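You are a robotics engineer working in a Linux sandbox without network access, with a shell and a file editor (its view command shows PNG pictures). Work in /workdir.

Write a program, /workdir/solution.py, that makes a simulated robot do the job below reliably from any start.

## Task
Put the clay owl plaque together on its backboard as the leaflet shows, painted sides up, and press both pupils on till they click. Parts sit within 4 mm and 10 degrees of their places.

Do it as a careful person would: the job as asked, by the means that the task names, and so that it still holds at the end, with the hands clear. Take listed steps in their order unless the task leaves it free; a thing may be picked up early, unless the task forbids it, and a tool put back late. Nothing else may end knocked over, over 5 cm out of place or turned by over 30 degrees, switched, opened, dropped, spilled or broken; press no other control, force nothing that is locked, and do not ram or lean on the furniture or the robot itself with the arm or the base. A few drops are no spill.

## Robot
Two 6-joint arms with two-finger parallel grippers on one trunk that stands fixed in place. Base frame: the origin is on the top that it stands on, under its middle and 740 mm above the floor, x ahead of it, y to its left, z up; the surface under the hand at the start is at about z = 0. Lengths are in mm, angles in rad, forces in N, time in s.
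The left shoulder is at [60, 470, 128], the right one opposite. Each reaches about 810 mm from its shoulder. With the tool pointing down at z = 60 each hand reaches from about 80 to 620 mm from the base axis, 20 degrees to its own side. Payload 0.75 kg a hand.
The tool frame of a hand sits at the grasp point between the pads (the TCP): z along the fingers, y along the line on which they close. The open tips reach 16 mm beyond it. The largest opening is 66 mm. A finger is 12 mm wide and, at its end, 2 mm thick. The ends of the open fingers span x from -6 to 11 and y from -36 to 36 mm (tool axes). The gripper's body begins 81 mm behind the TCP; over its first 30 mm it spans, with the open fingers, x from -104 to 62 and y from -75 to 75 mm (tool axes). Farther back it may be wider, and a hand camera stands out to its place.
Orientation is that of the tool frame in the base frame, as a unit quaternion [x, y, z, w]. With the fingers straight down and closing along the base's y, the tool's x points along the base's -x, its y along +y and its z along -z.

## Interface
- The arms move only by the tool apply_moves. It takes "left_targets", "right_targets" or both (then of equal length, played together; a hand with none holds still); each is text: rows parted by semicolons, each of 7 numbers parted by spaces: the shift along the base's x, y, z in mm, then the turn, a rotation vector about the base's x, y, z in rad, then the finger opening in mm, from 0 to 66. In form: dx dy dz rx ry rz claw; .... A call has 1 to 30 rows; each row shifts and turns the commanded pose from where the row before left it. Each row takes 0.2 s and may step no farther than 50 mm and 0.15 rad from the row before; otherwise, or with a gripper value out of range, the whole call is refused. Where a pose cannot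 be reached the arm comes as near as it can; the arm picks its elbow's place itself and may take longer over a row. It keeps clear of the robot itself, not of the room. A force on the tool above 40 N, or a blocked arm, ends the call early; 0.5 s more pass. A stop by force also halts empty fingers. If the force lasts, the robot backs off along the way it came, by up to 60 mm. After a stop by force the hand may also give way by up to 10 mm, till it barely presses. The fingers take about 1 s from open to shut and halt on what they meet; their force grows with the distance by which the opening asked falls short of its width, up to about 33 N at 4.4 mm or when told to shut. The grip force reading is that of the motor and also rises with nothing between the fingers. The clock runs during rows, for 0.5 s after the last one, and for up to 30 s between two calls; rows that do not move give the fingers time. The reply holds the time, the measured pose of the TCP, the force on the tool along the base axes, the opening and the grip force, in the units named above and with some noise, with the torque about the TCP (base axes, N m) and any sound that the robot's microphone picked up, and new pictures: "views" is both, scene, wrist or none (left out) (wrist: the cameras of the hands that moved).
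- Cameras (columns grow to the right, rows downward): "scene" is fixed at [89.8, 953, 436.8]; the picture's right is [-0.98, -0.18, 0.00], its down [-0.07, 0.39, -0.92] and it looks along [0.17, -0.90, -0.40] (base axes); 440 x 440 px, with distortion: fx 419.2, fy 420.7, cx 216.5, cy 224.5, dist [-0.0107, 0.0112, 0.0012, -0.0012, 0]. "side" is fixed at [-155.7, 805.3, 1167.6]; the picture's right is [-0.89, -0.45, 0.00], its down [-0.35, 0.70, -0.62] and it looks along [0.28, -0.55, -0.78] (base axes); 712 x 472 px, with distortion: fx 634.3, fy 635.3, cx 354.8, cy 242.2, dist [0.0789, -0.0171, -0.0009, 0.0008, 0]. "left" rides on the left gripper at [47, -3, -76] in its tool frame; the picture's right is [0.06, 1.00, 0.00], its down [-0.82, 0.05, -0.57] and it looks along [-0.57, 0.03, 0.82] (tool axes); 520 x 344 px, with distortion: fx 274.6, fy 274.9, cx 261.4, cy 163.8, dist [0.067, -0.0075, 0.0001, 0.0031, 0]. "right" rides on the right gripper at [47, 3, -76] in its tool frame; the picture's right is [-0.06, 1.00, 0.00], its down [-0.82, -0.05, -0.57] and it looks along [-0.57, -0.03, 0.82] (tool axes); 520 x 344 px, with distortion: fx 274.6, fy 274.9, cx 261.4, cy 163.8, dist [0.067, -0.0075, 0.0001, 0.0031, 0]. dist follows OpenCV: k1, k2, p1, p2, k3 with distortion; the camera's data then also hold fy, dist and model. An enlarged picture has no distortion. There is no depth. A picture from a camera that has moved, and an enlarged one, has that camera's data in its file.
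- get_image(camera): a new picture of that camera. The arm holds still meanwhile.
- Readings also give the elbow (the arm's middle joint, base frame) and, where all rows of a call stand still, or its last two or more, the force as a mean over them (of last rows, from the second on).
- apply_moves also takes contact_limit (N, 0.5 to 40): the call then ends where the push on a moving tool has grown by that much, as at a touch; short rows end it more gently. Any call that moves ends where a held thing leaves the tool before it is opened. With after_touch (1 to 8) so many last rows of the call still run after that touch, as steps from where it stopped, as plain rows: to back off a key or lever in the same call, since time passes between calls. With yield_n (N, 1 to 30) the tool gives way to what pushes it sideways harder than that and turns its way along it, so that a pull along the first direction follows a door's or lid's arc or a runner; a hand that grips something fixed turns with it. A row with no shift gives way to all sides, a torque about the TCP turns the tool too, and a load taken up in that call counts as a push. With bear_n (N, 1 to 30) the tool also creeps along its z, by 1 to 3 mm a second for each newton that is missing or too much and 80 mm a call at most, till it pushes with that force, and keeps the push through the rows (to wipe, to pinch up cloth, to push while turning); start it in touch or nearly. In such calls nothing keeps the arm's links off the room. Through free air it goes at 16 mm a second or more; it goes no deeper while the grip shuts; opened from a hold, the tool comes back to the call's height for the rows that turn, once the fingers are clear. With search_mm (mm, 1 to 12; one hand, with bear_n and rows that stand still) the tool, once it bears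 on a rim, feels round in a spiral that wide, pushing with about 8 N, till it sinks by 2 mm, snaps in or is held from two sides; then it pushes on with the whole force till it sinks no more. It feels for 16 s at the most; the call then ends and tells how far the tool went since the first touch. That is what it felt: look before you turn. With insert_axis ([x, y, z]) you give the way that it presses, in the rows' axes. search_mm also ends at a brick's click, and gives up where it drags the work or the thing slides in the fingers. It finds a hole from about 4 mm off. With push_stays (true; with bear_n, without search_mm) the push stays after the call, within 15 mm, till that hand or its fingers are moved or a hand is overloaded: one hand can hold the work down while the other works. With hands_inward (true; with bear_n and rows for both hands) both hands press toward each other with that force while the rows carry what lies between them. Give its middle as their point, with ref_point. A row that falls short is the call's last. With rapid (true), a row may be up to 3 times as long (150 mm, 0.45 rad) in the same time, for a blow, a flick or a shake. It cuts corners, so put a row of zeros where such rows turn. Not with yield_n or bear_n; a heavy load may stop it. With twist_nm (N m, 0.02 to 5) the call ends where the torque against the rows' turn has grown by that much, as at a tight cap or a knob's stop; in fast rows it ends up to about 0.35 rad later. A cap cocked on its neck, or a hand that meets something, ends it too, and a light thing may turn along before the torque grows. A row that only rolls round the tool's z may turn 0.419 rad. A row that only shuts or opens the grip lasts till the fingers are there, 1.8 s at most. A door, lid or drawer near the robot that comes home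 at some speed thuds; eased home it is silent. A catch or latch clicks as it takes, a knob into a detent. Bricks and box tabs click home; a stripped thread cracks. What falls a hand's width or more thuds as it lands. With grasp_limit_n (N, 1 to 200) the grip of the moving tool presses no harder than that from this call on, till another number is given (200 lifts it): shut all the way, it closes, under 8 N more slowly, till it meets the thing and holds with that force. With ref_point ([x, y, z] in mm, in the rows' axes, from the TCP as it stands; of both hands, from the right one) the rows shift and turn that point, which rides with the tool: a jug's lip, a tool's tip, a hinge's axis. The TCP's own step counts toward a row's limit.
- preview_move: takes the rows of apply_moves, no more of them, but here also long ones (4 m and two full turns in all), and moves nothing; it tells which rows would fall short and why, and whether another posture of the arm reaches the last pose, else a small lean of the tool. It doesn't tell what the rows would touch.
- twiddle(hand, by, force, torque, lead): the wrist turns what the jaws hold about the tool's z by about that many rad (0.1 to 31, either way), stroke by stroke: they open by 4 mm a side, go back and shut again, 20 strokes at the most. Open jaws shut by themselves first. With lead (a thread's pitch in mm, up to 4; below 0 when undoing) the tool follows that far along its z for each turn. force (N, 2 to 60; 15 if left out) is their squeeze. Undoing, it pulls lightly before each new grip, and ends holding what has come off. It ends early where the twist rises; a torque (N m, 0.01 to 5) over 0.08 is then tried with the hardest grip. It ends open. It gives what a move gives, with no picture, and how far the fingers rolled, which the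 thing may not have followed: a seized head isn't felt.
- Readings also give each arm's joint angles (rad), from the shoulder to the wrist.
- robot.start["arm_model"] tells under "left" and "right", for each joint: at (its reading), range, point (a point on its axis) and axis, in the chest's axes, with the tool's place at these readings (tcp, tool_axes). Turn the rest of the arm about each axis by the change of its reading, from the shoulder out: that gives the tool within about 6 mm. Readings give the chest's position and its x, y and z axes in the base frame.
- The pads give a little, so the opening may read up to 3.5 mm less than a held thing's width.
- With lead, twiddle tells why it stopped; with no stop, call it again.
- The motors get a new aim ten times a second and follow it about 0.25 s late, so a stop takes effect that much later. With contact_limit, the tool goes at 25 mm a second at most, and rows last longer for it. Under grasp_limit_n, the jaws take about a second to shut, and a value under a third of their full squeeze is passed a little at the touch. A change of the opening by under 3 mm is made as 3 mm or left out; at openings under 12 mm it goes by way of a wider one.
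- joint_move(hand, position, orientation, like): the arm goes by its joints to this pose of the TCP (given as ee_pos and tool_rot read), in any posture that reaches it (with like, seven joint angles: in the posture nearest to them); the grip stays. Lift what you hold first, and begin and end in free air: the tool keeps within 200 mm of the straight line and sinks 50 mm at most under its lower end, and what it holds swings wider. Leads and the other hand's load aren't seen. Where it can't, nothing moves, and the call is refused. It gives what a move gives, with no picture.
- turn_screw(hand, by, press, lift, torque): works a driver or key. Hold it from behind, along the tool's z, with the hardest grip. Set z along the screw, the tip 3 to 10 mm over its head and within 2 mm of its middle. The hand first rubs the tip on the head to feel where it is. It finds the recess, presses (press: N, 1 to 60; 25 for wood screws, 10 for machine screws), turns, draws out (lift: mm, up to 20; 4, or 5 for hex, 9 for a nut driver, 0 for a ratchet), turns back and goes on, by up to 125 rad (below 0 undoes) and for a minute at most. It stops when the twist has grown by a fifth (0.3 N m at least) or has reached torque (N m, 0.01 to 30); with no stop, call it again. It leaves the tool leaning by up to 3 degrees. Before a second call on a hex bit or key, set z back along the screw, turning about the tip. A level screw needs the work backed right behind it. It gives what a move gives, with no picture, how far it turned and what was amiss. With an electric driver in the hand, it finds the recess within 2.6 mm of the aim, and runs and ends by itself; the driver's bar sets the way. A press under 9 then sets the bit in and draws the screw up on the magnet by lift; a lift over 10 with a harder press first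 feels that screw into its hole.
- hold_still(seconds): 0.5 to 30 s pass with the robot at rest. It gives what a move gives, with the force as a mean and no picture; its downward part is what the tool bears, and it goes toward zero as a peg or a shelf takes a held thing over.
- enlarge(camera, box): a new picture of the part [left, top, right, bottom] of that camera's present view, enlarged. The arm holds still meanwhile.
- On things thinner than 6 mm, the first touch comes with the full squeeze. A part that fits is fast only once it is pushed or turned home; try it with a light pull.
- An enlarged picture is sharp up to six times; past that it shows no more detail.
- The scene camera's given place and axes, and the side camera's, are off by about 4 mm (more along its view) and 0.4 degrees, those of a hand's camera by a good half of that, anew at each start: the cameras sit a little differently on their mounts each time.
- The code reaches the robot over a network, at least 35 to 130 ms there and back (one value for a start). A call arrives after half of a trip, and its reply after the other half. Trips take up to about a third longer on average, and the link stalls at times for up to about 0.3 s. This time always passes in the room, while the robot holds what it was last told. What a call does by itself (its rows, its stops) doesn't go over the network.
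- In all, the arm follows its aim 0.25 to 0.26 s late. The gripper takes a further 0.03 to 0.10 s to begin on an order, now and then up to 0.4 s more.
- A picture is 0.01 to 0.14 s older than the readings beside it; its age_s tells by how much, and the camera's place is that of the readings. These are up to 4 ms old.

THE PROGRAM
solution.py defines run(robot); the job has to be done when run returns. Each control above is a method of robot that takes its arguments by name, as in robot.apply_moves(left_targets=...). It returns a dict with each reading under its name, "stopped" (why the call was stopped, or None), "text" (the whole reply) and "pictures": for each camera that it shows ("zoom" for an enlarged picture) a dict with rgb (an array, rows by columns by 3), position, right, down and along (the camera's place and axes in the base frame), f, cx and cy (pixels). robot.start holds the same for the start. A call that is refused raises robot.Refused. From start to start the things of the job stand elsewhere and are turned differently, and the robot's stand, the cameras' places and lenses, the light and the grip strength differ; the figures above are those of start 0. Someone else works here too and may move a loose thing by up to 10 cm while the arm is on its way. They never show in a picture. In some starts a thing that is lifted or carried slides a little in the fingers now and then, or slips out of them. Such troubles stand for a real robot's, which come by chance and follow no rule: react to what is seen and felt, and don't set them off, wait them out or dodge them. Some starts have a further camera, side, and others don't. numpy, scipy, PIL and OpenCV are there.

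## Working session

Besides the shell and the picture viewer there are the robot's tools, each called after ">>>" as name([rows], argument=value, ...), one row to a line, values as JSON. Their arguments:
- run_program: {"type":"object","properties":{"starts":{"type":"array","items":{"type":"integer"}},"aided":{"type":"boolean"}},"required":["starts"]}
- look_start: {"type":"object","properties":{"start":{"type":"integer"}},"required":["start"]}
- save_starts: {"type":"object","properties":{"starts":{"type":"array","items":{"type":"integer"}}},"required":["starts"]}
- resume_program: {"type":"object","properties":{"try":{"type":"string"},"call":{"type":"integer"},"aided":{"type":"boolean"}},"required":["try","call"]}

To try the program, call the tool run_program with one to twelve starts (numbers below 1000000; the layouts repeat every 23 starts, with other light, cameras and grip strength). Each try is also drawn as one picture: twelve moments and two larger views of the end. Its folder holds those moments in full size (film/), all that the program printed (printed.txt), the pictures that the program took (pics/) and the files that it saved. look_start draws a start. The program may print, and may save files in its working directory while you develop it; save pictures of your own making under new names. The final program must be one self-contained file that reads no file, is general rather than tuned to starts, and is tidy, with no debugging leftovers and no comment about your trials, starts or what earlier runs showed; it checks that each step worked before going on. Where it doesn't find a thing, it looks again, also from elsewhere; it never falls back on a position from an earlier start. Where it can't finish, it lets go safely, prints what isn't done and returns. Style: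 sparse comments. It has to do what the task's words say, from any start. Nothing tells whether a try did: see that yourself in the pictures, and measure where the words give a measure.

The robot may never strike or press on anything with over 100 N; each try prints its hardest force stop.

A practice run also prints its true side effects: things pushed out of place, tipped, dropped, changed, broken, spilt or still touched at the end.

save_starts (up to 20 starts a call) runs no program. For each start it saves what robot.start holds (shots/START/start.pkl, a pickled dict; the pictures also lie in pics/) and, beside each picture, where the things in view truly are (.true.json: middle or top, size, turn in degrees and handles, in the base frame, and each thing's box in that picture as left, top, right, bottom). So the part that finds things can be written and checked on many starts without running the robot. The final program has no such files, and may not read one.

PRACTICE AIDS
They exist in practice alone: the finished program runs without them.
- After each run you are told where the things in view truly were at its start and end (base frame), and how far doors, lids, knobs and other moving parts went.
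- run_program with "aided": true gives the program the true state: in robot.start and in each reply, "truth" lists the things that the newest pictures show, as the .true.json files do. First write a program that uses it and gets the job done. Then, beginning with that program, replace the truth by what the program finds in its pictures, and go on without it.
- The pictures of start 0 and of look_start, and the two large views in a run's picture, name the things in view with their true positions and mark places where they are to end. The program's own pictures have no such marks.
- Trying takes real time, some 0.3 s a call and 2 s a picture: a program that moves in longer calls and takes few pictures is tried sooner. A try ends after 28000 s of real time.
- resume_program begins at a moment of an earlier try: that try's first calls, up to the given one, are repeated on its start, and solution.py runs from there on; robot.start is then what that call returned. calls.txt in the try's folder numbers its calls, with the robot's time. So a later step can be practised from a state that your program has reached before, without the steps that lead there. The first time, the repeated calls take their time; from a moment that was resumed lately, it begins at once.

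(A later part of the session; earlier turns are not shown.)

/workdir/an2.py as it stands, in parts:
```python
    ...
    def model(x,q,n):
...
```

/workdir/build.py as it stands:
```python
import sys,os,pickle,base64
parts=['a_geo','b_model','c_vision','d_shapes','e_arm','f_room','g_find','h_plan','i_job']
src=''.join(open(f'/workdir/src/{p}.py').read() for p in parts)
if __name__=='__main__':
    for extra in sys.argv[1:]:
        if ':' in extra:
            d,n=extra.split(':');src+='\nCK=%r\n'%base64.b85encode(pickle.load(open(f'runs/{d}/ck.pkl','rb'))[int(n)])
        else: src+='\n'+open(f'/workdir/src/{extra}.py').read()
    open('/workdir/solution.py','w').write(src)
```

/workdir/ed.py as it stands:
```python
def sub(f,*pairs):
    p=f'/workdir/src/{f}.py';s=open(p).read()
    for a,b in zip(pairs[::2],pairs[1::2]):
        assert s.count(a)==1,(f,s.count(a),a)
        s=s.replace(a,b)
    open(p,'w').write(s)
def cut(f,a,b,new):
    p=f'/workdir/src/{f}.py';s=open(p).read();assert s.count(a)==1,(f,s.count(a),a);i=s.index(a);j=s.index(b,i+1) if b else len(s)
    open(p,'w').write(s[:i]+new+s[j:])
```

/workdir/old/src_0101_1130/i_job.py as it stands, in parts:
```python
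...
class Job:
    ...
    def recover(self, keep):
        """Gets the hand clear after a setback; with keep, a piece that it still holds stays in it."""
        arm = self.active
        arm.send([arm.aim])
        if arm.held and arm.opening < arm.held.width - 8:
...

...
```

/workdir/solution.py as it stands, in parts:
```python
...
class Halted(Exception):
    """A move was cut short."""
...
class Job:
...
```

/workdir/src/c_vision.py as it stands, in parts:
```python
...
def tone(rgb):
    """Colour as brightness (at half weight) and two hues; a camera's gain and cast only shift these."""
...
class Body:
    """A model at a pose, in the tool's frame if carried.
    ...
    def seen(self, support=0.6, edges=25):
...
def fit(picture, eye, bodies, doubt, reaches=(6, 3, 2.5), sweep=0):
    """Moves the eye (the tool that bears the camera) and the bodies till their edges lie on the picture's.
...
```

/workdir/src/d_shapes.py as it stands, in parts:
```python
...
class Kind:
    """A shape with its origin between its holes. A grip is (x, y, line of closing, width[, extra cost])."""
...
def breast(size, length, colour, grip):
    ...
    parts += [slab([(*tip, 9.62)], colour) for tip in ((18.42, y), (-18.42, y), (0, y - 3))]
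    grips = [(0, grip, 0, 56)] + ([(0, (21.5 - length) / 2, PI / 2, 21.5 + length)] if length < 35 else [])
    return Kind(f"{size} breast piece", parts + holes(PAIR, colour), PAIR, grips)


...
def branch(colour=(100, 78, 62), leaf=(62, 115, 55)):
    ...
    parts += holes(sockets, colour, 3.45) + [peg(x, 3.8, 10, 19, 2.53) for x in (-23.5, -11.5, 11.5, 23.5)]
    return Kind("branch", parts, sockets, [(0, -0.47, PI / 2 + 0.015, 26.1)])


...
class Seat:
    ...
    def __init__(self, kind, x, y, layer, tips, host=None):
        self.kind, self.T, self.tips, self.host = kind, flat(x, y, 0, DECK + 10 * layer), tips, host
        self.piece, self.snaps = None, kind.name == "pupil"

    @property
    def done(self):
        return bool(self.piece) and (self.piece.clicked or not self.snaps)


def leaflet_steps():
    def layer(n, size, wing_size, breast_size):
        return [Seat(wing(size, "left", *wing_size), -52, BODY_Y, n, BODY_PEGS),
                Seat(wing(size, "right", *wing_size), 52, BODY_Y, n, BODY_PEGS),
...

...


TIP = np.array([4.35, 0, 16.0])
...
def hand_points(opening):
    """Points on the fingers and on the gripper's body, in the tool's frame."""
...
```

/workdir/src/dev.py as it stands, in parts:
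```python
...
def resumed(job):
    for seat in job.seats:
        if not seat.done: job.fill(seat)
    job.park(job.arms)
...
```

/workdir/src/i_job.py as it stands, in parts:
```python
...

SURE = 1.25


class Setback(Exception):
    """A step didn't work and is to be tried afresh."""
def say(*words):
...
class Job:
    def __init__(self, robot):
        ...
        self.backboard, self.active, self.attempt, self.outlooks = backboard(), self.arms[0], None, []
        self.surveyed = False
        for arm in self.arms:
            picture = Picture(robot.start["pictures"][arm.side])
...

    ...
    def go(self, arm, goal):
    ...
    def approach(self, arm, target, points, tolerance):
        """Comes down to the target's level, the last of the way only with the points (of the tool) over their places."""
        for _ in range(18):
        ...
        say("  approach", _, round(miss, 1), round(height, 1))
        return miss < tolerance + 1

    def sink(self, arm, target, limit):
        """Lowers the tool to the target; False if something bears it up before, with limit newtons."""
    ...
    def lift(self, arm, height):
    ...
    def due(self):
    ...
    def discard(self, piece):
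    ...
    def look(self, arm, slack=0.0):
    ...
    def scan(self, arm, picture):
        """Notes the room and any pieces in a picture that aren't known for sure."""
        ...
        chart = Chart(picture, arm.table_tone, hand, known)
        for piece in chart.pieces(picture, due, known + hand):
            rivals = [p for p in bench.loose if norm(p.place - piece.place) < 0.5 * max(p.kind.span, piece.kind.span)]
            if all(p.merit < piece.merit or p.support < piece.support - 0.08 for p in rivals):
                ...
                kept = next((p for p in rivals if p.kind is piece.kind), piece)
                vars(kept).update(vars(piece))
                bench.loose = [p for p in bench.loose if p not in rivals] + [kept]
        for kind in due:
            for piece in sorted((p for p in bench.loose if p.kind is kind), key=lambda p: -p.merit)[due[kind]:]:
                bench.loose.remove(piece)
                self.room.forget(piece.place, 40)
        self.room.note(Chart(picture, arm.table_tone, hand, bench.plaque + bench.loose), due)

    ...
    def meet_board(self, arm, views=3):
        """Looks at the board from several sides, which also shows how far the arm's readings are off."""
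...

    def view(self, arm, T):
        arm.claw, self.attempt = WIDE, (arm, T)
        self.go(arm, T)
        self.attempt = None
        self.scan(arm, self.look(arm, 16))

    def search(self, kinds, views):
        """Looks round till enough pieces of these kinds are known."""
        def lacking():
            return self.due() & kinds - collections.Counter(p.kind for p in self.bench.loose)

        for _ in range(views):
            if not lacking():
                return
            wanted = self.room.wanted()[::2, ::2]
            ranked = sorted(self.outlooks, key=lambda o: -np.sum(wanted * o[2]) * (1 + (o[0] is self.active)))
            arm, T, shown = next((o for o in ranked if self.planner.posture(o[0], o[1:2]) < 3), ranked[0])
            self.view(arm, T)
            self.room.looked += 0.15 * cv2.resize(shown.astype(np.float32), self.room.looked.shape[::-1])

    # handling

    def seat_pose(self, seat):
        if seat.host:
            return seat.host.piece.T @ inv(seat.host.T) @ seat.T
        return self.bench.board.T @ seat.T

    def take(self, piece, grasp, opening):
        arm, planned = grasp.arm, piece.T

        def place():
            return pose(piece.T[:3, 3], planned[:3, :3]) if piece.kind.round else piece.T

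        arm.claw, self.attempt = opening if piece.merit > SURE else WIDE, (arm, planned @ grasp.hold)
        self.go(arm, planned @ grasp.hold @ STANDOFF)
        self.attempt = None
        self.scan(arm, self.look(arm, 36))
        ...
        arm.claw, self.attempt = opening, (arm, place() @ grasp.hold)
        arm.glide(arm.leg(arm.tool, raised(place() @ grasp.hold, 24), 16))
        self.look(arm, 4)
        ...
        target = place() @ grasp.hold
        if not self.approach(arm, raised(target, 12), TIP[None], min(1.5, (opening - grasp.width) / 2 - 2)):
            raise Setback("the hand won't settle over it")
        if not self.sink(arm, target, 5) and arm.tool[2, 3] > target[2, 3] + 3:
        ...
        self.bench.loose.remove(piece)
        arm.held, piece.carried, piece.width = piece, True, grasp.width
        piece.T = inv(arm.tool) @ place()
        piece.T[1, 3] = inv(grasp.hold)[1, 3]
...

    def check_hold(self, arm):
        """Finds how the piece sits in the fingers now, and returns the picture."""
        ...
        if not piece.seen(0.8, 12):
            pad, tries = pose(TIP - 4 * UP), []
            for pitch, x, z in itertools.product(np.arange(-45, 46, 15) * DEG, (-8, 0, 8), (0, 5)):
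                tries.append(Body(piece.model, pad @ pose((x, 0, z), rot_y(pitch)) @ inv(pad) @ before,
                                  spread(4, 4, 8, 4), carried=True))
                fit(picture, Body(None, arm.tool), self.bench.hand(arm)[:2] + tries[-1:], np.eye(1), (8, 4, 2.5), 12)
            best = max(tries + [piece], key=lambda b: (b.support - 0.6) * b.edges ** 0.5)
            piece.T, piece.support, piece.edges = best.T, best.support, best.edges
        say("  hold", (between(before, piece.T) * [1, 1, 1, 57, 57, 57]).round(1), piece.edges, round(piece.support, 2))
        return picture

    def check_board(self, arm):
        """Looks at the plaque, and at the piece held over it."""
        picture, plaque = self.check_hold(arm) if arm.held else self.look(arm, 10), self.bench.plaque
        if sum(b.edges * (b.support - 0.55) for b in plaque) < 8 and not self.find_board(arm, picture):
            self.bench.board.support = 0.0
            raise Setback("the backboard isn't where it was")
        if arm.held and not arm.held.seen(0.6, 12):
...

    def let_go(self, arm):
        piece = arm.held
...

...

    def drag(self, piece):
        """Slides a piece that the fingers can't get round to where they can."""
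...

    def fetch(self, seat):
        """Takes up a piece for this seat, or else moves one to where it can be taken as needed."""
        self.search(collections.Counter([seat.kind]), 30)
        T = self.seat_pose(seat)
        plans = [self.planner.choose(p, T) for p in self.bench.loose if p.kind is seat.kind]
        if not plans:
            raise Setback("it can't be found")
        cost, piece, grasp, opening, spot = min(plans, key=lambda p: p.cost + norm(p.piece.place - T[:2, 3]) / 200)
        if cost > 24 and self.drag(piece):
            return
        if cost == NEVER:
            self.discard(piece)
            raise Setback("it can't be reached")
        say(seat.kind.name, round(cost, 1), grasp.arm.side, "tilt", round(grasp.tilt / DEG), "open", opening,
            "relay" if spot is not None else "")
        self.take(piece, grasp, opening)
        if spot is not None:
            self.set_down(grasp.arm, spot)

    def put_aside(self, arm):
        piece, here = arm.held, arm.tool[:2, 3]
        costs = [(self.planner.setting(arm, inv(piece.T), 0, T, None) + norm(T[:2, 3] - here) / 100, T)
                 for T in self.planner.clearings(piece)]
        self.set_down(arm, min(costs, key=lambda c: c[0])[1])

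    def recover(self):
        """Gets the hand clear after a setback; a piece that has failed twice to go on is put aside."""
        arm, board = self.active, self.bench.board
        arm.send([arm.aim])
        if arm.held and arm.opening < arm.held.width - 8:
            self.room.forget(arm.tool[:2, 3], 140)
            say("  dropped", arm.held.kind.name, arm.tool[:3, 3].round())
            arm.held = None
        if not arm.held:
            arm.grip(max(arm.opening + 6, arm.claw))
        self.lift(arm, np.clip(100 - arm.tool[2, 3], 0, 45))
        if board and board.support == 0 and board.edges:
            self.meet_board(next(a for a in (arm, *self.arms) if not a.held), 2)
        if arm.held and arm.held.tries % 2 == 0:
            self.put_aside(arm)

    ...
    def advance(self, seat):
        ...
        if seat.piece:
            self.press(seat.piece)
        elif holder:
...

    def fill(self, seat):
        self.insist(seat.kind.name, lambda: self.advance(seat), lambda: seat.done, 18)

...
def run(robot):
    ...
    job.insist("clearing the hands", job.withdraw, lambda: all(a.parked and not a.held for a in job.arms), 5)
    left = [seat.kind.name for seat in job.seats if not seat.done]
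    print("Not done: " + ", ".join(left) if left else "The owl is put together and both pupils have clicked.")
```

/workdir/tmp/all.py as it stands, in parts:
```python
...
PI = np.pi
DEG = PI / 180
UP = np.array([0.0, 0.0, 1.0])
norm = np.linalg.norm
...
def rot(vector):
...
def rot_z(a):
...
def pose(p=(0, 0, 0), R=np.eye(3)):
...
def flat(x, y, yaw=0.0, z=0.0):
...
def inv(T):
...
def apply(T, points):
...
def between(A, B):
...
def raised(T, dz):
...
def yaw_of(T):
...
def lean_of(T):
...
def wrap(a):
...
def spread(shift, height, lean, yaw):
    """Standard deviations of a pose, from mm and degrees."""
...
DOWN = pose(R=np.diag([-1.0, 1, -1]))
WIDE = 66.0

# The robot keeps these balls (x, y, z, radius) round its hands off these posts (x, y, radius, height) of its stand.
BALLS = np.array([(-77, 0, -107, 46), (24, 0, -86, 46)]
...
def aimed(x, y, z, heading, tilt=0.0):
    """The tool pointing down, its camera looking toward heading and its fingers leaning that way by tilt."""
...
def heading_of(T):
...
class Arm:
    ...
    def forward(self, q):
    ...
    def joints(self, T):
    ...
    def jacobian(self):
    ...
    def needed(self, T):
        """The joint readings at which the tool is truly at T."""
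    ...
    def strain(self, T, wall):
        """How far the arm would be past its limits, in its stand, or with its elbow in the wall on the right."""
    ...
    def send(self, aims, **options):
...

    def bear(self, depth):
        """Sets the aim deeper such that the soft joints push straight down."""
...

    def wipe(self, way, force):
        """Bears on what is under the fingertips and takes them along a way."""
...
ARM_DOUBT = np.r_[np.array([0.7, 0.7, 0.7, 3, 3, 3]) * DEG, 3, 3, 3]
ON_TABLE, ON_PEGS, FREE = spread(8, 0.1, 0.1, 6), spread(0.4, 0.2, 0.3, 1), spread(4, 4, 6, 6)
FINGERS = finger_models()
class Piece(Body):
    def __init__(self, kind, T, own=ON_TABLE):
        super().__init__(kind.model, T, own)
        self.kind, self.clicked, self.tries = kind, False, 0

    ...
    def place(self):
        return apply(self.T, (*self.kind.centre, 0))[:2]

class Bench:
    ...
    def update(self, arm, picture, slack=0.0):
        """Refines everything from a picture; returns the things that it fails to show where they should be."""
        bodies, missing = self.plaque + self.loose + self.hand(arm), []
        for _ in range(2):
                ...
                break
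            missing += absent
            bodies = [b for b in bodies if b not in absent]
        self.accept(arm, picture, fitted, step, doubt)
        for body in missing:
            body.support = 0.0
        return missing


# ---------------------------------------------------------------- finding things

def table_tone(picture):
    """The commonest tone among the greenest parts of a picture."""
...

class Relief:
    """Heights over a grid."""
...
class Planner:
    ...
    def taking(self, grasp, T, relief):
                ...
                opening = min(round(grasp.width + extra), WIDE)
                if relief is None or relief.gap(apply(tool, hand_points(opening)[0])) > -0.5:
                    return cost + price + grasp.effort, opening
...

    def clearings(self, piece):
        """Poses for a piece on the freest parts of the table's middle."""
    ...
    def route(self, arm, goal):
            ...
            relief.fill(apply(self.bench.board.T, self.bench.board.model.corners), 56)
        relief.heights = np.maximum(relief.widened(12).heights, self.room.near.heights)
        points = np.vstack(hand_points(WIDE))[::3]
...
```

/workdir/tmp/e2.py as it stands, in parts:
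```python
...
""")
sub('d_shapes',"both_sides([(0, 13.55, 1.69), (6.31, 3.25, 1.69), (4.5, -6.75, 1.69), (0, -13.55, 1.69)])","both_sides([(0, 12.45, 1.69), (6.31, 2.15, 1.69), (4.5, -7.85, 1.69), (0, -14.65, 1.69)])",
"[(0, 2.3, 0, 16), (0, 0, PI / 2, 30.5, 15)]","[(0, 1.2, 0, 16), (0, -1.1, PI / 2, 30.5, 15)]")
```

```bash
cd /workdir && cat > tmp/e3.py <<'E'
from ed import *
sub('d_shapes',"return bool(self.piece) and (self.piece.clicked or not self.snaps)","return bool(self.piece) and (self.piece.clicked or not self.snaps)")
cut('d_shapes',"        self.piece, self.snaps","\n\ndef leaflet_steps","        self.piece, self.snaps = None, kind.name == \"pupil\"\n")
sub('d_shapes',
"""    grips = [(0, grip, 0, 56)] + ([(0, (21.5 - length) / 2, PI / 2, 21.5 + length)] if length < 35 else [])
""","""    grips = [(0, at, 0, 56, abs(at - grip) / 3) for at in (grip, grip + 14, grip - 14) if at > y + 3]
    grips += [(0, (21.5 - length) / 2, PI / 2, 21.5 + length, 3)] if length < 35 else []
""",
"""    return Kind("branch", parts, sockets, [(0, -0.47, PI / 2 + 0.015, 26.1)])""",
"""    return Kind("branch", parts, sockets, [(x, x / 66 - 0.47, PI / 2 + 0.015, 26.1, abs(x) / 3) for x in (0, -22, 22)])""")
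sub('f_room',"self.kind, self.clicked, self.tries = kind, False, 0","self.kind, self.merit, self.tries, self.presses = kind, 0.0, 0, 0",
"ON_TABLE, ON_PEGS, FREE = spread(8, 0.1, 0.1, 6), spread(0.4, 0.2, 0.3, 1), spread(4, 4, 6, 6)","ON_TABLE, ON_PEGS, FREE = spread(8, 0.1, 0.1, 6), spread(0.4, 0.03, 0.05, 1), spread(4, 4, 6, 6)",
"        return apply(self.T, (*self.kind.centre, 0))[:2]","        return apply(self.T, (*self.kind.centre, 5))[:2]")
cut('e_arm',"    def bear(self","    def wipe(self",'''    def bear(self, force):
        """Sets the aim deeper such that the soft joints push straight down by this much more."""
        self.send([self.forward(self.joints(self.aim) - force * self.jacobian()[2] / STIFFNESS)] * 3)

''')
sub('e_arm',"WIDE = 66.0\n","WIDE = 66.0\nSTIFFNESS = 118e3  # of a joint, N mm / rad\n")
sub('g_find',"class Relief:",'''def find_stray(picture, table, kind, hand, known):
    """A piece that may lie tilted, and on top of the known things."""
    eye, tries = Body(None, picture.T @ inv(picture.lens)), []
    backdrop = hand + [Body(b.model, b.T, measured=False) for b in known]
    alike = [b for b in known if norm(tone(b.kind.colour) - tone(kind.colour)) < 0.2]
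    middle = pose((*kind.centre, 5))

    def refine(piece, reaches, sweep):
        fit(picture, eye, [piece] + backdrop, np.eye(1), reaches, sweep)
        twin = any(b.kind is kind and norm(b.place - piece.place) < 7 for b in known)
        sunk = apply(piece.T, kind.model.corners)[:, 2].min() < -4
        piece.merit = (piece.support - 0.55) * piece.edges ** 0.5 - 9 * (twin or sunk)
        return piece

    for floor, left_out in itertools.product((3, 20, 38), (alike, []) if alike else ([],)):
        guesses = Chart(picture, table, hand, left_out, floor).guesses(kind, whole=False)
        for _, T in sorted(guesses, key=lambda g: -g[0])[:4]:
            tries += [refine(Piece(kind, T @ middle @ pose(R=rot(lean)) @ inv(middle), 2 * FREE), (8, 4), 6)
                      for lean in 0.4 * np.array([(0, 0, 0), (1, 0, 0), (-1, 0, 0), (0, 1, 0), (0, -1, 0)])]
    for count in (12, 4):
        tries = [refine(p, (5, 3, 2.5), 0) for p in sorted(tries, key=lambda p: -p.merit)[:count]]
    best = max(tries, key=lambda p: p.merit, default=None)
    say("  stray?", [(p.place.round(), p.T[2, 3].round(), round(lean_of(p.T) / DEG), p.edges, round(p.support, 2)) for p in tries[:2]])
    if best and best.merit > 0 and best.seen(0.75, 15):
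        best.own, best.merit = FREE, SURE + 0.1
        return best


class Relief:''',"def table_tone(","SURE = 1.25\n\n\ndef table_tone(")
sub('g_find',"finding things\n\nSURE","finding things\n\nSURE")
sub('h_plan',"""                if relief is None or relief.gap(apply(tool, hand_points(opening)[0])) > -0.5:""",
"""                if relief is None or relief.gap(apply(tool, np.vstack(hand_points(opening)))) > -0.5:""",
"    def clearings(self","""    def vantages(self, place):
        \"\"\"Arms and poses that show a place from three sides.\"\"\"
        options, chosen = [], []
        for arm, heading, tilt in itertools.product(self.bench.arms, HEADINGS[::2], (-0.5, -0.25, 0, 0.25)):
            T = aimed(0, 0, 0, heading, tilt)
            T = pose((*place, 25) - apply(T, (-80, 0, 90))) @ T
            if T[2, 3] > 90:
                options.append((self.posture(arm, [T]) + 2 * arm.parked + 4 * (tilt + 0.5) ** 2, arm, T))
        for cost, arm, T in sorted(options, key=lambda o: o[0]):
            if cost < NEVER and all(abs(wrap(heading_of(T) - heading_of(P))) > 1 for _, P in chosen):
                chosen.append((arm, T))
        return chosen[:3]

    def clearings(self""",
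"""        relief.heights = np.maximum(relief.widened""","""        for corners in (apply(p.T, p.model.corners) for p in self.bench.loose if p.own is FREE):
            relief.fill(corners, max(corners[:, 2].max(), 56))
        relief.heights = np.maximum(relief.widened""")
sub('i_job',"SURE = 1.25\n\n\n","",
"        self.surveyed = False\n","        self.surveyed, self.fallen = False, None\n",
'''        """Comes down to the target's level, the last of the way only with the points (of the tool) over their places."""''',
'''        """Comes down to the target's level with some points of the tool over their places; returns their miss."""''',
"        return miss < tolerance + 1\n","        return miss\n",
"""        for piece in chart.pieces(picture, due, known + hand):
""","""        fresh = []
        for piece in chart.pieces(picture, due, known + hand):
""",
"""                bench.loose = [p for p in bench.loose if p not in rivals] + [kept]
        for kind in due:
            for piece in sorted((p for p in bench.loose if p.kind is kind), key=lambda p: -p.merit)[due[kind]:]:
""","""                bench.loose = [p for p in bench.loose if p not in rivals] + [kept]
                fresh += [kept] if kept.merit > SURE else []
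        for kind in due:
            ranked = sorted((p for p in bench.loose if p.kind is kind), key=lambda p: -p.merit - (p in fresh))
            for piece in ranked[due[kind]:]:
""",
"                vars(kept).update(vars(piece))\n","                vars(kept).update(vars(piece), tries=kept.tries)\n")
cut('i_job',"    def view(self","    # handling",'''    def view(self, arm, T):
        arm.claw, self.attempt = WIDE, (arm, T)
        self.go(arm, T)
        self.attempt = None
        picture = self.look(arm, 16)
        self.scan(arm, picture)
        return picture

    def lacking(self, kinds):
        return self.due() & kinds - collections.Counter(p.kind for p in self.bench.loose)

    def search(self, kinds, views):
        """Looks round till enough pieces of these kinds are known."""
        for _ in range(views):
            if not self.lacking(kinds):
                return
            wanted = self.room.wanted()[::2, ::2]
            ranked = sorted(self.outlooks, key=lambda o: -np.sum(wanted * o[2]) * (1 + (o[0] is self.active)))
            arm, T, shown = next((o for o in ranked if self.planner.posture(o[0], o[1:2]) < 3), ranked[0])
            self.view(arm, T)
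            self.room.looked += 0.15 * cv2.resize(shown.astype(np.float32), self.room.looked.shape[::-1])

    def hunt(self, kind, place):
        """Looks for a piece that has fallen near a place."""
        bench = self.bench
        for arm, T in self.planner.vantages(place):
            if self.lacking(collections.Counter({kind: 2})):
                say("  hunt", kind.name, place.round())
                picture = self.view(arm, T)
            if self.lacking(collections.Counter({kind: 2})):
                stray = find_stray(picture, arm.table_tone, kind, bench.hand(arm), bench.plaque + bench.loose)
                bench.loose += [stray] if stray else []
                self.planner.failed.append((arm, T))

''')
sub('i_job',
"""            return pose(piece.T[:3, 3], planned[:3, :3]) if piece.kind.round else piece.T
""","""            unturned = rot(np.cross(planned[:3, 2], piece.T[:3, 2])) @ planned[:3, :3]
            return pose(piece.T[:3, 3], unturned) if piece.kind.round else piece.T
""",
"""        self.go(arm, planned @ grasp.hold @ STANDOFF)
""","""        stray = piece.own is FREE
        self.go(arm, raised(planned @ grasp.hold @ STANDOFF, 10 * stray))
""",
"raised(place() @ grasp.hold, 24), 16))","raised(place() @ grasp.hold, 24 + 12 * stray), 16))",
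"""        if not self.approach(arm, raised(target, 12), TIP[None], min(1.5, (opening - grasp.width) / 2 - 2)):
""","""        room = (opening - grasp.width) / 2
        if self.approach(arm, pose(12 * piece.T[:3, 2]) @ target, TIP[None], min(1.5, room - 2)) > min(3.5, room - 1):
""",
"""        arm.held, piece.carried, piece.width = piece, True, grasp.width
""","""        arm.held, piece.carried, piece.width, self.fallen = piece, True, grasp.width, None
""",
"""            best = max(tries + [piece], key=lambda b: (b.support - 0.6) * b.edges ** 0.5)
            piece.T, piece.support, piece.edges = best.T, best.support, best.edges
""","""            best = max(tries, key=lambda b: (b.support - 0.6) * b.edges ** 0.5)
            if best.seen(max(0.75, piece.support + 0.15), 12):
                piece.T, piece.support, piece.edges = best.T, best.support, best.edges
""",
"""            pad, tries = pose(TIP - 4 * UP), []
""","""            pad, tries = pose(TIP - 4 * UP), []
            backdrop = self.bench.hand(arm)[:2] + [Body(b.model, b.T, measured=False) for b in self.bench.plaque]
""",
"self.bench.hand(arm)[:2] + tries[-1:], np.eye(1)","backdrop + tries[-1:], np.eye(1)",
"(-8, 0, 8), (0, 5)):","(-8, 0, 8), (-3, 4)):",
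"sum(b.edges * (b.support - 0.55) for b in plaque) < 8","sum(b.edges * (b.support - 0.5) for b in plaque) < 8")
sub('f_room',"""        for body in missing:
            body.support = 0.0
""","""        for body in missing:
            body.support = supports[body]
""","""            missing += absent
""","""            missing += absent
            supports.update({b: min(fitted[b].support, 0.4) for b in absent})
""","bodies, missing = self.plaque + self.loose + self.hand(arm), []","bodies, missing, supports = self.plaque + self.loose + self.hand(arm), [], {}")
cut('i_job',"    def let_go(self","    def drag(self",'''    def let_go(self, arm, T, own):
        """Opens the fingers; the piece is expected to come to rest at T."""
        piece, arm.held = arm.held, None
        piece.carried, piece.T, piece.own = False, T, own
        self.bench.loose.append(piece)
        arm.grip(piece.width + SLACK)

    def set_down(self, arm, T):
        self.go(arm, raised(T, 30) @ inv(arm.held.T))
        self.check_hold(arm)
        if self.planner.posture(arm, [T @ inv(arm.held.T)]) == NEVER:
            raise Setback("it has turned in the fingers")
        self.approach(arm, raised(T, 5) @ inv(arm.held.T), TIP[None], 3)
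        self.sink(arm, raised(T, 0.5) @ inv(arm.held.T), 4)
        T = arm.tool @ arm.held.T
        self.let_go(arm, flat(*T[:2, 3], yaw_of(T)), ON_TABLE)
        self.lift(arm, 35)

    def adopt(self, seat, piece):
        """Counts a piece as mounted if it was just seen to lie on this seat."""
        miss = abs(between(self.seat_pose(seat) @ flat(0, 0, piece.kind.round * (yaw_of(piece.T) - yaw_of(self.seat_pose(seat)))), piece.T))
        say("  seated", (miss * [1, 1, 1, 57, 57, 57]).round(1), piece.edges, round(piece.support, 2))
        if piece in self.bench.loose and piece.seen(0.55, 15) and all(miss < spread(2.8, 3 + seat.snaps, 7, 9)):
            piece.T, piece.own, seat.piece = flat(*piece.T[:2, 3], yaw_of(piece.T), seat.T[2, 3]), ON_PEGS, piece
            self.bench.loose.remove(piece)
            self.bench.mounted.append(piece)
        return bool(seat.piece)

    def insert(self, arm, seat, place):
        """Threads the held piece onto its pegs and lowers it as far as the fingers can go along."""
        piece = arm.held

        def tool_for(z):
            tool = raised(place(), z - place()[2, 3]) @ inv(piece.T)
            if arm.strain(tool, self.room.wall) > 0.03:
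                raise Setback("held like this, it can't be set on")
            return tool

        for _ in range(3):
            self.go(arm, tool_for(HOVER))
            self.check_board(arm)
            if norm(between(arm.tool, tool_for(HOVER)) / spread(15, 15, 10, 10)) < 1:
                break
        for offset in (0, 0, 1.2, -1.2):
            if (arm.tool @ piece.T)[2, 3] > seat.tips + 25:
                arm.steer(tool_for(seat.tips + 20))
            arm.steer(tool_for(seat.tips + 9))
            self.check_board(arm)
            aside = pose(offset * rot_z(heading_of(arm.tool))[:, 0])
            if self.approach(arm, aside @ tool_for(seat.tips + 0.5), apply(piece.T, piece.kind.sockets), 0.8) < 1.8:
                T = place()
                drop = self.planner.drop(inv(piece.T), piece.width, T, self.planner.relief(T[:3, 3], 0.8))
                level = min(T[2, 3] + drop, seat.tips - 4)
                free = self.sink(arm, aside @ tool_for(level + 0.3), 9)
                say("  sunk", free, "drop", round(drop, 1), (between(T, arm.tool @ piece.T) * [1, 1, 1, 57, 57, 57]).round(1), arm.push)
                self.check_hold(arm)
                if (arm.tool @ piece.T)[2, 3] < max(level + 1.5, seat.tips - 5):
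                    return
            self.lift(arm, seat.tips + 14 - (arm.tool @ piece.T)[2, 3])
        raise Setback("it won't go on its pegs")

    def mount(self, arm, seat):
        piece = arm.held
        piece.tries, piece.clicks_before = piece.tries + 1, self.clicks()
        relief = self.planner.relief(self.seat_pose(seat)[:3, 3], 0.8)
        cost, T = self.planner.seating(arm, piece.kind, inv(piece.T), piece.width, self.seat_pose(seat), relief)
        if cost == NEVER:
            raise Setback("held like this, it can't be set on")
        turn, self.attempt = inv(self.seat_pose(seat)) @ T, (arm, T @ inv(piece.T))
        self.insert(arm, seat, lambda: self.seat_pose(seat) @ turn)
        self.fallen, self.attempt = (piece.kind, T[:2, 3]), None
        self.let_go(arm, self.seat_pose(seat) @ turn, spread(1.5, 3, 3, 3))
        self.lift(arm, HOVER + 12 - T[2, 3])
        arm.grip(WIDE)
        for vantage in [None] + self.planner.vantages(T[:2, 3])[:2]:
            if vantage:
                arm, self.arms[0].claw, self.arms[1].claw = vantage[0], WIDE, WIDE
                self.go(*vantage)
            self.bench.loose = [p for p in self.bench.loose if p is not piece]
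            self.check_board(arm)
            piece.T = self.seat_pose(seat) @ turn
            self.bench.loose.append(piece)
            self.look(arm, 6)
            if self.adopt(seat, piece):
                self.fallen = None
                return
        self.discard(piece)
        raise Setback("it doesn't sit on its pegs")

    def clicks(self):
        return sum(arm.clicks for arm in self.arms)

    def done(self, seat):
        return bool(seat.piece) and (not seat.snaps or self.clicks() > seat.piece.clicks_before)

    def press(self, seat):
        """Pushes on a pupil, with the fingertips a little apart, till it clicks."""
        pupil = seat.piece
        arm, tool = self.planner.pressing(pupil)
        before, arm.claw, self.attempt = pupil.T[:3, 3], WIDE, (arm, tool)
        self.go(arm, tool @ STANDOFF)
        self.check_board(arm)
        if pupil.edges >= 15 and pupil.support < 0.45:
            self.bench.mounted.remove(pupil)
            seat.piece, self.fallen = None, (pupil.kind, pupil.place)
            raise Setback("it has come off")
        arm.grip(7)
        arm.glide(arm.leg(arm.tool, raised(pose(pupil.T[:3, 3] - before) @ tool, 16), 16))
        self.check_board(arm)
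        tool = pose(pupil.T[:3, 3] - before) @ tool
        if self.approach(arm, raised(tool, 5), TIP[None], 0.8) > 1.8:
            raise Setback("the hand won't settle over it")
        self.sink(arm, raised(tool, -2), 4)
        pupil.presses += 1
        # A slow push may meet the robot's force stop early, as that counts the joints' friction too.
        for force in [2] * 16 if pupil.presses == 1 else [10, min(12 + 3 * pupil.presses, 26)]:
            say("  dome", between(tool, arm.tool)[:3].round(1), arm.reply[arm.side + "_mean force"], arm.opening)
            if not self.done(seat) and norm(between(tool, arm.tool)[:3]) < 5:
                arm.bear(force)
        self.lift(arm, 30)
        if not self.done(seat):
            raise Setback("it hasn't clicked")

''')
cut('i_job',"    def fetch(self","    def recover(self",'''    def fetch(self, seat):
        """Takes up a piece for this seat, or else moves one to where it can be taken as needed."""
        if self.fallen:
            self.hunt(*self.fallen)
        self.search(collections.Counter([seat.kind]), 8)
        T, pieces = self.seat_pose(seat), [p for p in self.bench.loose if p.kind is seat.kind]
        if not pieces:
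            self.fallen = self.fallen or (seat.kind, self.bench.board.place)
            raise Setback("it can't be found")
        strays = [p for p in pieces if p.own is FREE]
        if any(self.adopt(seat, p) for p in strays):
            return
        plans = [self.planner.choose(p, T) for p in strays or pieces]
        cost, piece, grasp, opening, spot = min(plans, key=lambda p: p.cost + norm(p.piece.place - T[:2, 3]) / 200)
        if cost > 24 and self.drag(piece):
            return
        if cost == NEVER:
            self.discard(piece)
            raise Setback("it can't be reached")
        say(seat.kind.name, round(cost, 1), grasp.arm.side, "tilt", round(grasp.tilt / DEG), "open", opening,
            "relay" if spot is not None else "")
        self.take(piece, grasp, opening)
        if spot is not None:
            self.set_down(grasp.arm, spot)

    def put_aside(self, arm):
        """Sets the held piece on a free part of the table, leaning if the arm can't turn it level."""
        piece, here, options = arm.held, arm.tool[:2, 3], []
        for S, lean in itertools.product(self.planner.clearings(piece), (0, 0.3, -0.3, 0.6, -0.6)):
            T = S @ pose(R=rot(lean * inv(piece.T)[:3, 1]))
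            T = raised(T, -apply(T, piece.model.corners)[:, 2].min())
            cost = self.planner.setting(arm, inv(piece.T), 0, T, None) + 2 * lean_of(T @ inv(piece.T) @ DOWN) ** 2
            options.append((cost + 12 * abs(lean) + norm(T[:2, 3] - here) / 100, T))
        cost, T = min(options, key=lambda o: o[0], default=(NEVER, None))
        if cost == NEVER:
            raise Setback("there is no place to set it down")
        self.set_down(arm, T)

''')
sub('i_job',"""            self.room.forget(arm.tool[:2, 3], 140)
""","""            self.fallen = arm.held.kind, (arm.tool @ arm.held.T @ pose(arm.held.model.middle))[:2, 3]
            self.room.forget(self.fallen[1], 140)
""","self.press(seat.piece)","self.press(seat)","lambda: seat.done, 18","lambda: self.done(seat), 20","if not seat.done]","if not job.done(seat)]",
"        if board and board.support == 0 and board.edges:\n","        if self.board_lost:\n",
"            self.meet_board(next(a for a in (arm, *self.arms) if not a.held), 2)\n","            self.meet_board(next(a for a in (arm, *self.arms) if not a.held), 2)\n            self.board_lost = False\n",
"arm, board = self.active, self.bench.board\n","arm = self.active\n",
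"            self.bench.board.support = 0.0\n","            self.board_lost = True\n",
"self.surveyed, self.fallen = False, None","self.surveyed, self.board_lost, self.fallen = False, False, None")
sub('f_room',"self.kind, self.merit, self.tries, self.presses = kind, 0.0, 0, 0","self.kind, self.merit, self.tries, self.presses, self.clicks_before = kind, 0.0, 0, 0, 0")
sub('dev',"if not seat.done:","if not job.done(seat):")
E
PYTHONPATH=. python3 tmp/e3.py; grep -n "def mount" -A32 src/i_job.py | tail -16
```

```text
366-            self.bench.loose = [p for p in self.bench.loose if p is not piece]
367-            self.check_board(arm)
368-            piece.T = self.seat_pose(seat) @ turn
369-            self.bench.loose.append(piece)
370-            self.look(arm, 6)
371-            if self.adopt(seat, piece):
372-                self.fallen = None
373-                return
374-        self.discard(piece)
375-        raise Setback("it doesn't sit on its pegs")
376-
377-    def clicks(self):
378-        return sum(arm.clicks for arm in self.arms)
379-
380-    def done(self, seat):
381-        return bool(seat.piece) and (not seat.snaps or self.clicks() > seat.piece.clicks_before)
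```

```bash
cd /workdir && cat > tmp/e4.py <<'E'
from ed import *
cut('i_job',"        for vantage in [None]","    def clicks(self",'''        self.look(arm, 6)
        if self.adopt(seat, piece):
            return
        for arm, vantage in self.planner.vantages(T[:2, 3])[:2]:
            self.discard(piece)
            arm.claw = WIDE
            self.go(arm, vantage)
            self.check_board(arm)
            piece.T = self.seat_pose(seat) @ turn
            self.bench.loose.append(piece)
            self.look(arm, 6)
            if self.adopt(seat, piece):
                return
        self.discard(piece)
        raise Setback("it doesn't sit on its pegs")

''')
cut('i_job',"        miss = abs(between(self.seat_pose","        return bool(seat.piece)\n",'''        T = self.seat_pose(seat)
        miss = between(flat(*T[:2, 3], yaw_of(piece.T if piece.kind.round else T), T[2, 3]), piece.T)
        say("  seated", (miss * [1, 1, 1, 57, 57, 57]).round(1), piece.edges, round(piece.support, 2))
        if piece in self.bench.loose and piece.seen(0.55, 15) and all(abs(miss) < spread(2.8, 3 + seat.snaps, 7, 9)):
            piece.T, piece.own = flat(*piece.T[:2, 3], yaw_of(piece.T), T[2, 3]), ON_PEGS
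            self.bench.loose.remove(piece)
            self.bench.mounted.append(piece)
            seat.piece, self.fallen = piece, None
''')
sub('g_find',"- 9 * (twin or sunk)","- lean_of(piece.T) - 9 * (twin or sunk)")
E
PYTHONPATH=. python3 tmp/e4.py; cat > src/x3.py <<'E'
# forced drops over the board
_insert=Job.insert;_dropped=set();_rng=[]
def _ins(s,arm,seat,place):
    if not _rng: _rng.append(np.random.default_rng(int(abs(s.bench.board.T[0,3]*100))))
    r=_rng[0];i=s.seats.index(seat)
    if i not in _dropped:
        _dropped.add(i)
        if r.random()<0.6:
            T=place();a=r.uniform(0,2*PI);way=rot_z(a)[:,0]
            tool=pose(way*r.uniform(25,70))@raised(T,HOVER-T[2,3])@inv(arm.held.T)
            if s.planner.posture(arm,[tool])<NEVER:
                s.go(arm,tool);s.check_hold(arm);arm.grip(WIDE);s.lift(arm,20);arm.grip(0);arm.grip(0);raise Halted('forced drop')
    return _insert(s,arm,seat,place)
Job.insert=_ins
_fill2=Job.insist
Job.insist=lambda s,what,step,done,tries:_fill2(s,what,step,done,min(tries,10))
E
python3 build.py dev x3 && python3 -c "import solution" && python3 -m pyflakes solution.py 2>&1 | head
```

```text
python3.13: No module named pyflakes
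```

>>> run_program(starts=[1,6,7,8])

```text
start 1: the program ran to its end; ended at 737 s after 358 calls; force stops 0; side effects: none; picture: runs/021_start1/film.png
truly, at the start (base frame, mm): plaque backboard middle [335.0, -10.0, 26.0], turned -90.0 degrees; long breast piece middle [244.0, 157.0, 5.0], turned -94.0 degrees; medium breast piece middle [509.0, 222.0, 5.0], turned -177.0 degrees; short breast piece middle [524.0, -424.0, 5.0], turned 39.0 degrees; long left wing middle [269.0, 381.0, 5.0], turned 26.0 degrees; medium left wing middle [288.0, 251.0, 5.0], turned -168.0 degrees; short left wing middle [145.0, -84.0, 5.0], turned 0.0 degrees; long right wing middle [232.0, -171.0, 5.0], turned -91.0 degrees; medium right wing middle [368.0, -167.0, 5.0], turned -78.0 degrees; short right wing middle [159.0, -277.0, 5.0], turned 15.0 degrees; owl head middle [544.0, 367.0, 5.0], turned -135.0 degrees; owl face middle [446.0, -300.0, 10.0], turned -32.0 degrees; owl beak middle [241.0, -325.0, 7.0], turned -72.0 degrees; eye ring middle [298.0, -235.0, 5.0], turned -22.0 degrees; eye ring middle [336.0, -375.0, 5.0], turned 161.0 degrees; clay branch middle [392.0, 333.0, 10.0], turned -97.0 degrees
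truly, at the end (base frame, mm): plaque backboard middle [336.0, -11.0, 26.0], turned -90.0 degrees; long breast piece middle [317.0, -12.0, 19.0], turned -89.0 degrees; medium breast piece middle [509.0, 222.0, 5.0], turned -177.0 degrees; short breast piece middle [524.0, -424.0, 5.0], turned 39.0 degrees; long left wing middle [326.0, 41.0, 19.0], turned -90.0 degrees; medium left wing middle [341.0, 41.0, 29.0], turned -90.0 degrees; short left wing middle [145.0, -84.0, 5.0], turned 0.0 degrees; long right wing middle [326.0, -64.0, 19.0], turned -89.0 degrees; medium right wing middle [344.0, -121.0, 13.0], turned -90.0 degrees; short right wing middle [159.0, -277.0, 5.0], turned 15.0 degrees; owl head middle [421.0, -11.0, 19.0], turned -90.0 degrees; owl face middle [446.0, -300.0, 10.0], turned -32.0 degrees; owl beak middle [241.0, -325.0, 7.0], turned -72.0 degrees; eye ring middle [298.0, -235.0, 5.0], turned -22.0 degrees; eye ring middle [336.0, -375.0, 5.0], turned 161.0 degrees; clay branch middle [241.0, -10.0, 24.0], turned -90.0 degrees
Stopped at medium right wing: it can't be reached
Not done: medium right wing, medium breast piece, foot, foot, face, short left wing, short right wing, short breast piece, beak, eye ring, eye ring, pupil, pupil

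start 6: the program ran to its end; ended at 660 s after 312 calls; force stops 0; side effects: none; picture: runs/021_start6/film.png
truly, at the start (base frame, mm): plaque backboard middle [327.0, 28.0, 26.0], turned -91.0 degrees; long breast piece middle [310.0, 231.0, 5.0], turned -74.0 degrees; medium breast piece middle [456.0, 201.0, 5.0], turned 107.0 degrees; short breast piece middle [432.0, -124.0, 5.0], turned 178.0 degrees; long left wing middle [132.0, 238.0, 5.0], turned 25.0 degrees; medium left wing middle [352.0, 354.0, 5.0], turned 120.0 degrees; short left wing middle [226.0, 324.0, 5.0], turned 88.0 degrees; long right wing middle [268.0, -110.0, 5.0], turned -90.0 degrees; medium right wing middle [302.0, -231.0, 5.0], turned 95.0 degrees; short right wing middle [461.0, -228.0, 5.0], turned 83.0 degrees; owl head middle [456.0, 337.0, 5.0], turned 89.0 degrees; owl face middle [565.0, -175.0, 10.0], turned -28.0 degrees; owl beak middle [124.0, -48.0, 7.0], turned -150.0 degrees; eye ring middle [167.0, -313.0, 5.0], turned -57.0 degrees; eye ring middle [242.0, -427.0, 5.0], turned -4.0 degrees; clay branch middle [276.0, 474.0, 10.0], turned 19.0 degrees
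truly, at the end (base frame, mm): plaque backboard middle [326.0, 28.0, 26.0], turned -91.0 degrees; long breast piece middle [307.0, 27.0, 19.0], turned -90.0 degrees; medium breast piece middle [456.0, 201.0, 5.0], turned 107.0 degrees; short breast piece middle [432.0, -124.0, 5.0], turned 178.0 degrees; long left wing middle [318.0, 82.0, 19.0], turned -95.0 degrees; medium left wing middle [333.0, 80.0, 29.0], turned -91.0 degrees; short left wing middle [226.0, 324.0, 5.0], turned 88.0 degrees; long right wing middle [316.0, -24.0, 19.0], turned -91.0 degrees; medium right wing middle [369.0, -66.0, 19.0], turned -76.0 degrees; short right wing middle [461.0, -228.0, 5.0], turned 83.0 degrees; owl head middle [411.0, 27.0, 19.0], turned -91.0 degrees; owl face middle [565.0, -175.0, 10.0], turned -28.0 degrees; owl beak middle [124.0, -48.0, 7.0], turned -150.0 degrees; eye ring middle [167.0, -313.0, 5.0], turned -57.0 degrees; eye ring middle [242.0, -427.0, 5.0], turned -4.0 degrees; clay branch middle [232.0, 31.0, 24.0], turned -91.0 degrees
Stopped at medium right wing: it can't be reached
Not done: medium right wing, medium breast piece, foot, foot, face, short left wing, short right wing, short breast piece, beak, eye ring, eye ring, pupil, pupil

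start 7: the program ran to its end; ended at 1733 s after 766 calls; force stops 0; side effects: none; picture: runs/021_start7/film.png
truly, at the start (base frame, mm): plaque backboard middle [285.0, -60.0, 26.0], turned -90.0 degrees; long breast piece middle [206.0, 106.0, 5.0], turned -85.0 degrees; medium breast piece middle [363.0, 106.0, 5.0], turned -93.0 degrees; short breast piece middle [327.0, -284.0, 5.0], turned -166.0 degrees; long left wing middle [115.0, 213.0, 5.0], turned -20.0 degrees; medium left wing middle [316.0, 403.0, 5.0], turned -146.0 degrees; short left wing middle [244.0, 203.0, 5.0], turned 14.0 degrees; long right wing middle [461.0, 54.0, 5.0], turned 176.0 degrees; medium right wing middle [234.0, -268.0, 5.0], turned 40.0 degrees; short right wing middle [414.0, -263.0, 5.0], turned -87.0 degrees; owl head middle [498.0, 273.0, 5.0], turned 132.0 degrees; owl face middle [239.0, -556.0, 10.0], turned 56.0 degrees; owl beak middle [97.0, -23.0, 7.0], turned 2.0 degrees; eye ring middle [281.0, -384.0, 5.0], turned 116.0 degrees; eye ring middle [205.0, -432.0, 5.0], turned 56.0 degrees; clay branch middle [344.0, 247.0, 10.0], turned -87.0 degrees
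truly, at the end (base frame, mm): plaque backboard middle [285.0, -60.0, 26.0], turned -90.0 degrees; long breast piece middle [265.0, -61.0, 19.0], turned -89.0 degrees; medium breast piece middle [284.0, -60.0, 29.0], turned -90.0 degrees; short breast piece middle [327.0, -284.0, 5.0], turned -166.0 degrees; long left wing middle [275.0, -5.0, 19.0], turned -94.0 degrees; medium left wing middle [290.0, -6.0, 29.0], turned -94.0 degrees; short left wing middle [244.0, 203.0, 5.0], turned 14.0 degrees; long right wing middle [275.0, -113.0, 19.0], turned -86.0 degrees; medium right wing middle [290.0, -112.0, 29.0], turned -86.0 degrees; short right wing middle [414.0, -263.0, 5.0], turned -87.0 degrees; owl head middle [370.0, -59.0, 19.0], turned -90.0 degrees; owl face middle [101.0, 62.0, 10.0], turned -180.0 degrees; owl beak middle [91.0, -24.0, 7.0], turned 8.0 degrees; eye ring middle [281.0, -384.0, 5.0], turned 116.0 degrees; eye ring middle [205.0, -432.0, 5.0], turned 56.0 degrees; clay branch middle [190.0, -60.0, 24.0], turned -90.0 degrees
Stopped at face: it can't be found
Not done: face, short left wing, short right wing, short breast piece, beak, eye ring, eye ring, pupil, pupil

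start 8: the program ran to its end; ended at 960 s after 447 calls; force stops 0; side effects: none; picture: runs/021_start8/film.png
truly, at the start (base frame, mm): plaque backboard middle [335.0, -60.0, 26.0], turned -90.0 degrees; long breast piece middle [255.0, 104.0, 5.0], turned -87.0 degrees; medium breast piece middle [393.0, 125.0, 5.0], turned -104.0 degrees; short breast piece middle [392.0, -236.0, 5.0], turned -88.0 degrees; long left wing middle [185.0, 325.0, 5.0], turned -3.0 degrees; medium left wing middle [71.0, 173.0, 5.0], turned 170.0 degrees; short left wing middle [264.0, 173.0, 5.0], turned -84.0 degrees; long right wing middle [512.0, -475.0, 5.0], turned 32.0 degrees; medium right wing middle [134.0, -118.0, 5.0], turned -112.0 degrees; short right wing middle [401.0, -380.0, 5.0], turned 118.0 degrees; owl head middle [573.0, 225.0, 5.0], turned 10.0 degrees; owl face middle [539.0, -345.0, 10.0], turned 117.0 degrees; owl beak middle [347.0, -301.0, 7.0], turned -88.0 degrees; eye ring middle [385.0, -513.0, 5.0], turned -177.0 degrees; eye ring middle [68.0, -183.0, 5.0], turned 88.0 degrees; clay branch middle [382.0, 293.0, 10.0], turned 21.0 degrees
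truly, at the end (base frame, mm): plaque backboard middle [335.0, -60.0, 26.0], turned -90.0 degrees; long breast piece middle [315.0, -61.0, 19.0], turned -89.0 degrees; medium breast piece middle [393.0, 125.0, 5.0], turned -104.0 degrees; short breast piece middle [392.0, -236.0, 5.0], turned -88.0 degrees; long left wing middle [325.0, -6.0, 19.0], turned -94.0 degrees; medium left wing middle [341.0, -8.0, 29.0], turned -90.0 degrees; short left wing middle [264.0, 173.0, 5.0], turned -84.0 degrees; long right wing middle [325.0, -114.0, 19.0], turned -86.0 degrees; medium right wing middle [331.0, -190.0, 5.0], turned -89.0 degrees; short right wing middle [401.0, -380.0, 5.0], turned 118.0 degrees; owl head middle [420.0, -60.0, 19.0], turned -90.0 degrees; owl face middle [539.0, -345.0, 10.0], turned 117.0 degrees; owl beak middle [347.0, -301.0, 7.0], turned -88.0 degrees; eye ring middle [385.0, -513.0, 5.0], turned -177.0 degrees; eye ring middle [68.0, -183.0, 5.0], turned 88.0 degrees; clay branch middle [241.0, -60.0, 24.0], turned -90.0 degrees
Stopped at medium right wing: it can't be reached
Not done: medium right wing, medium breast piece, foot, foot, face, short left wing, short right wing, short breast piece, beak, eye ring, eye ring, pupil, pupil
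```

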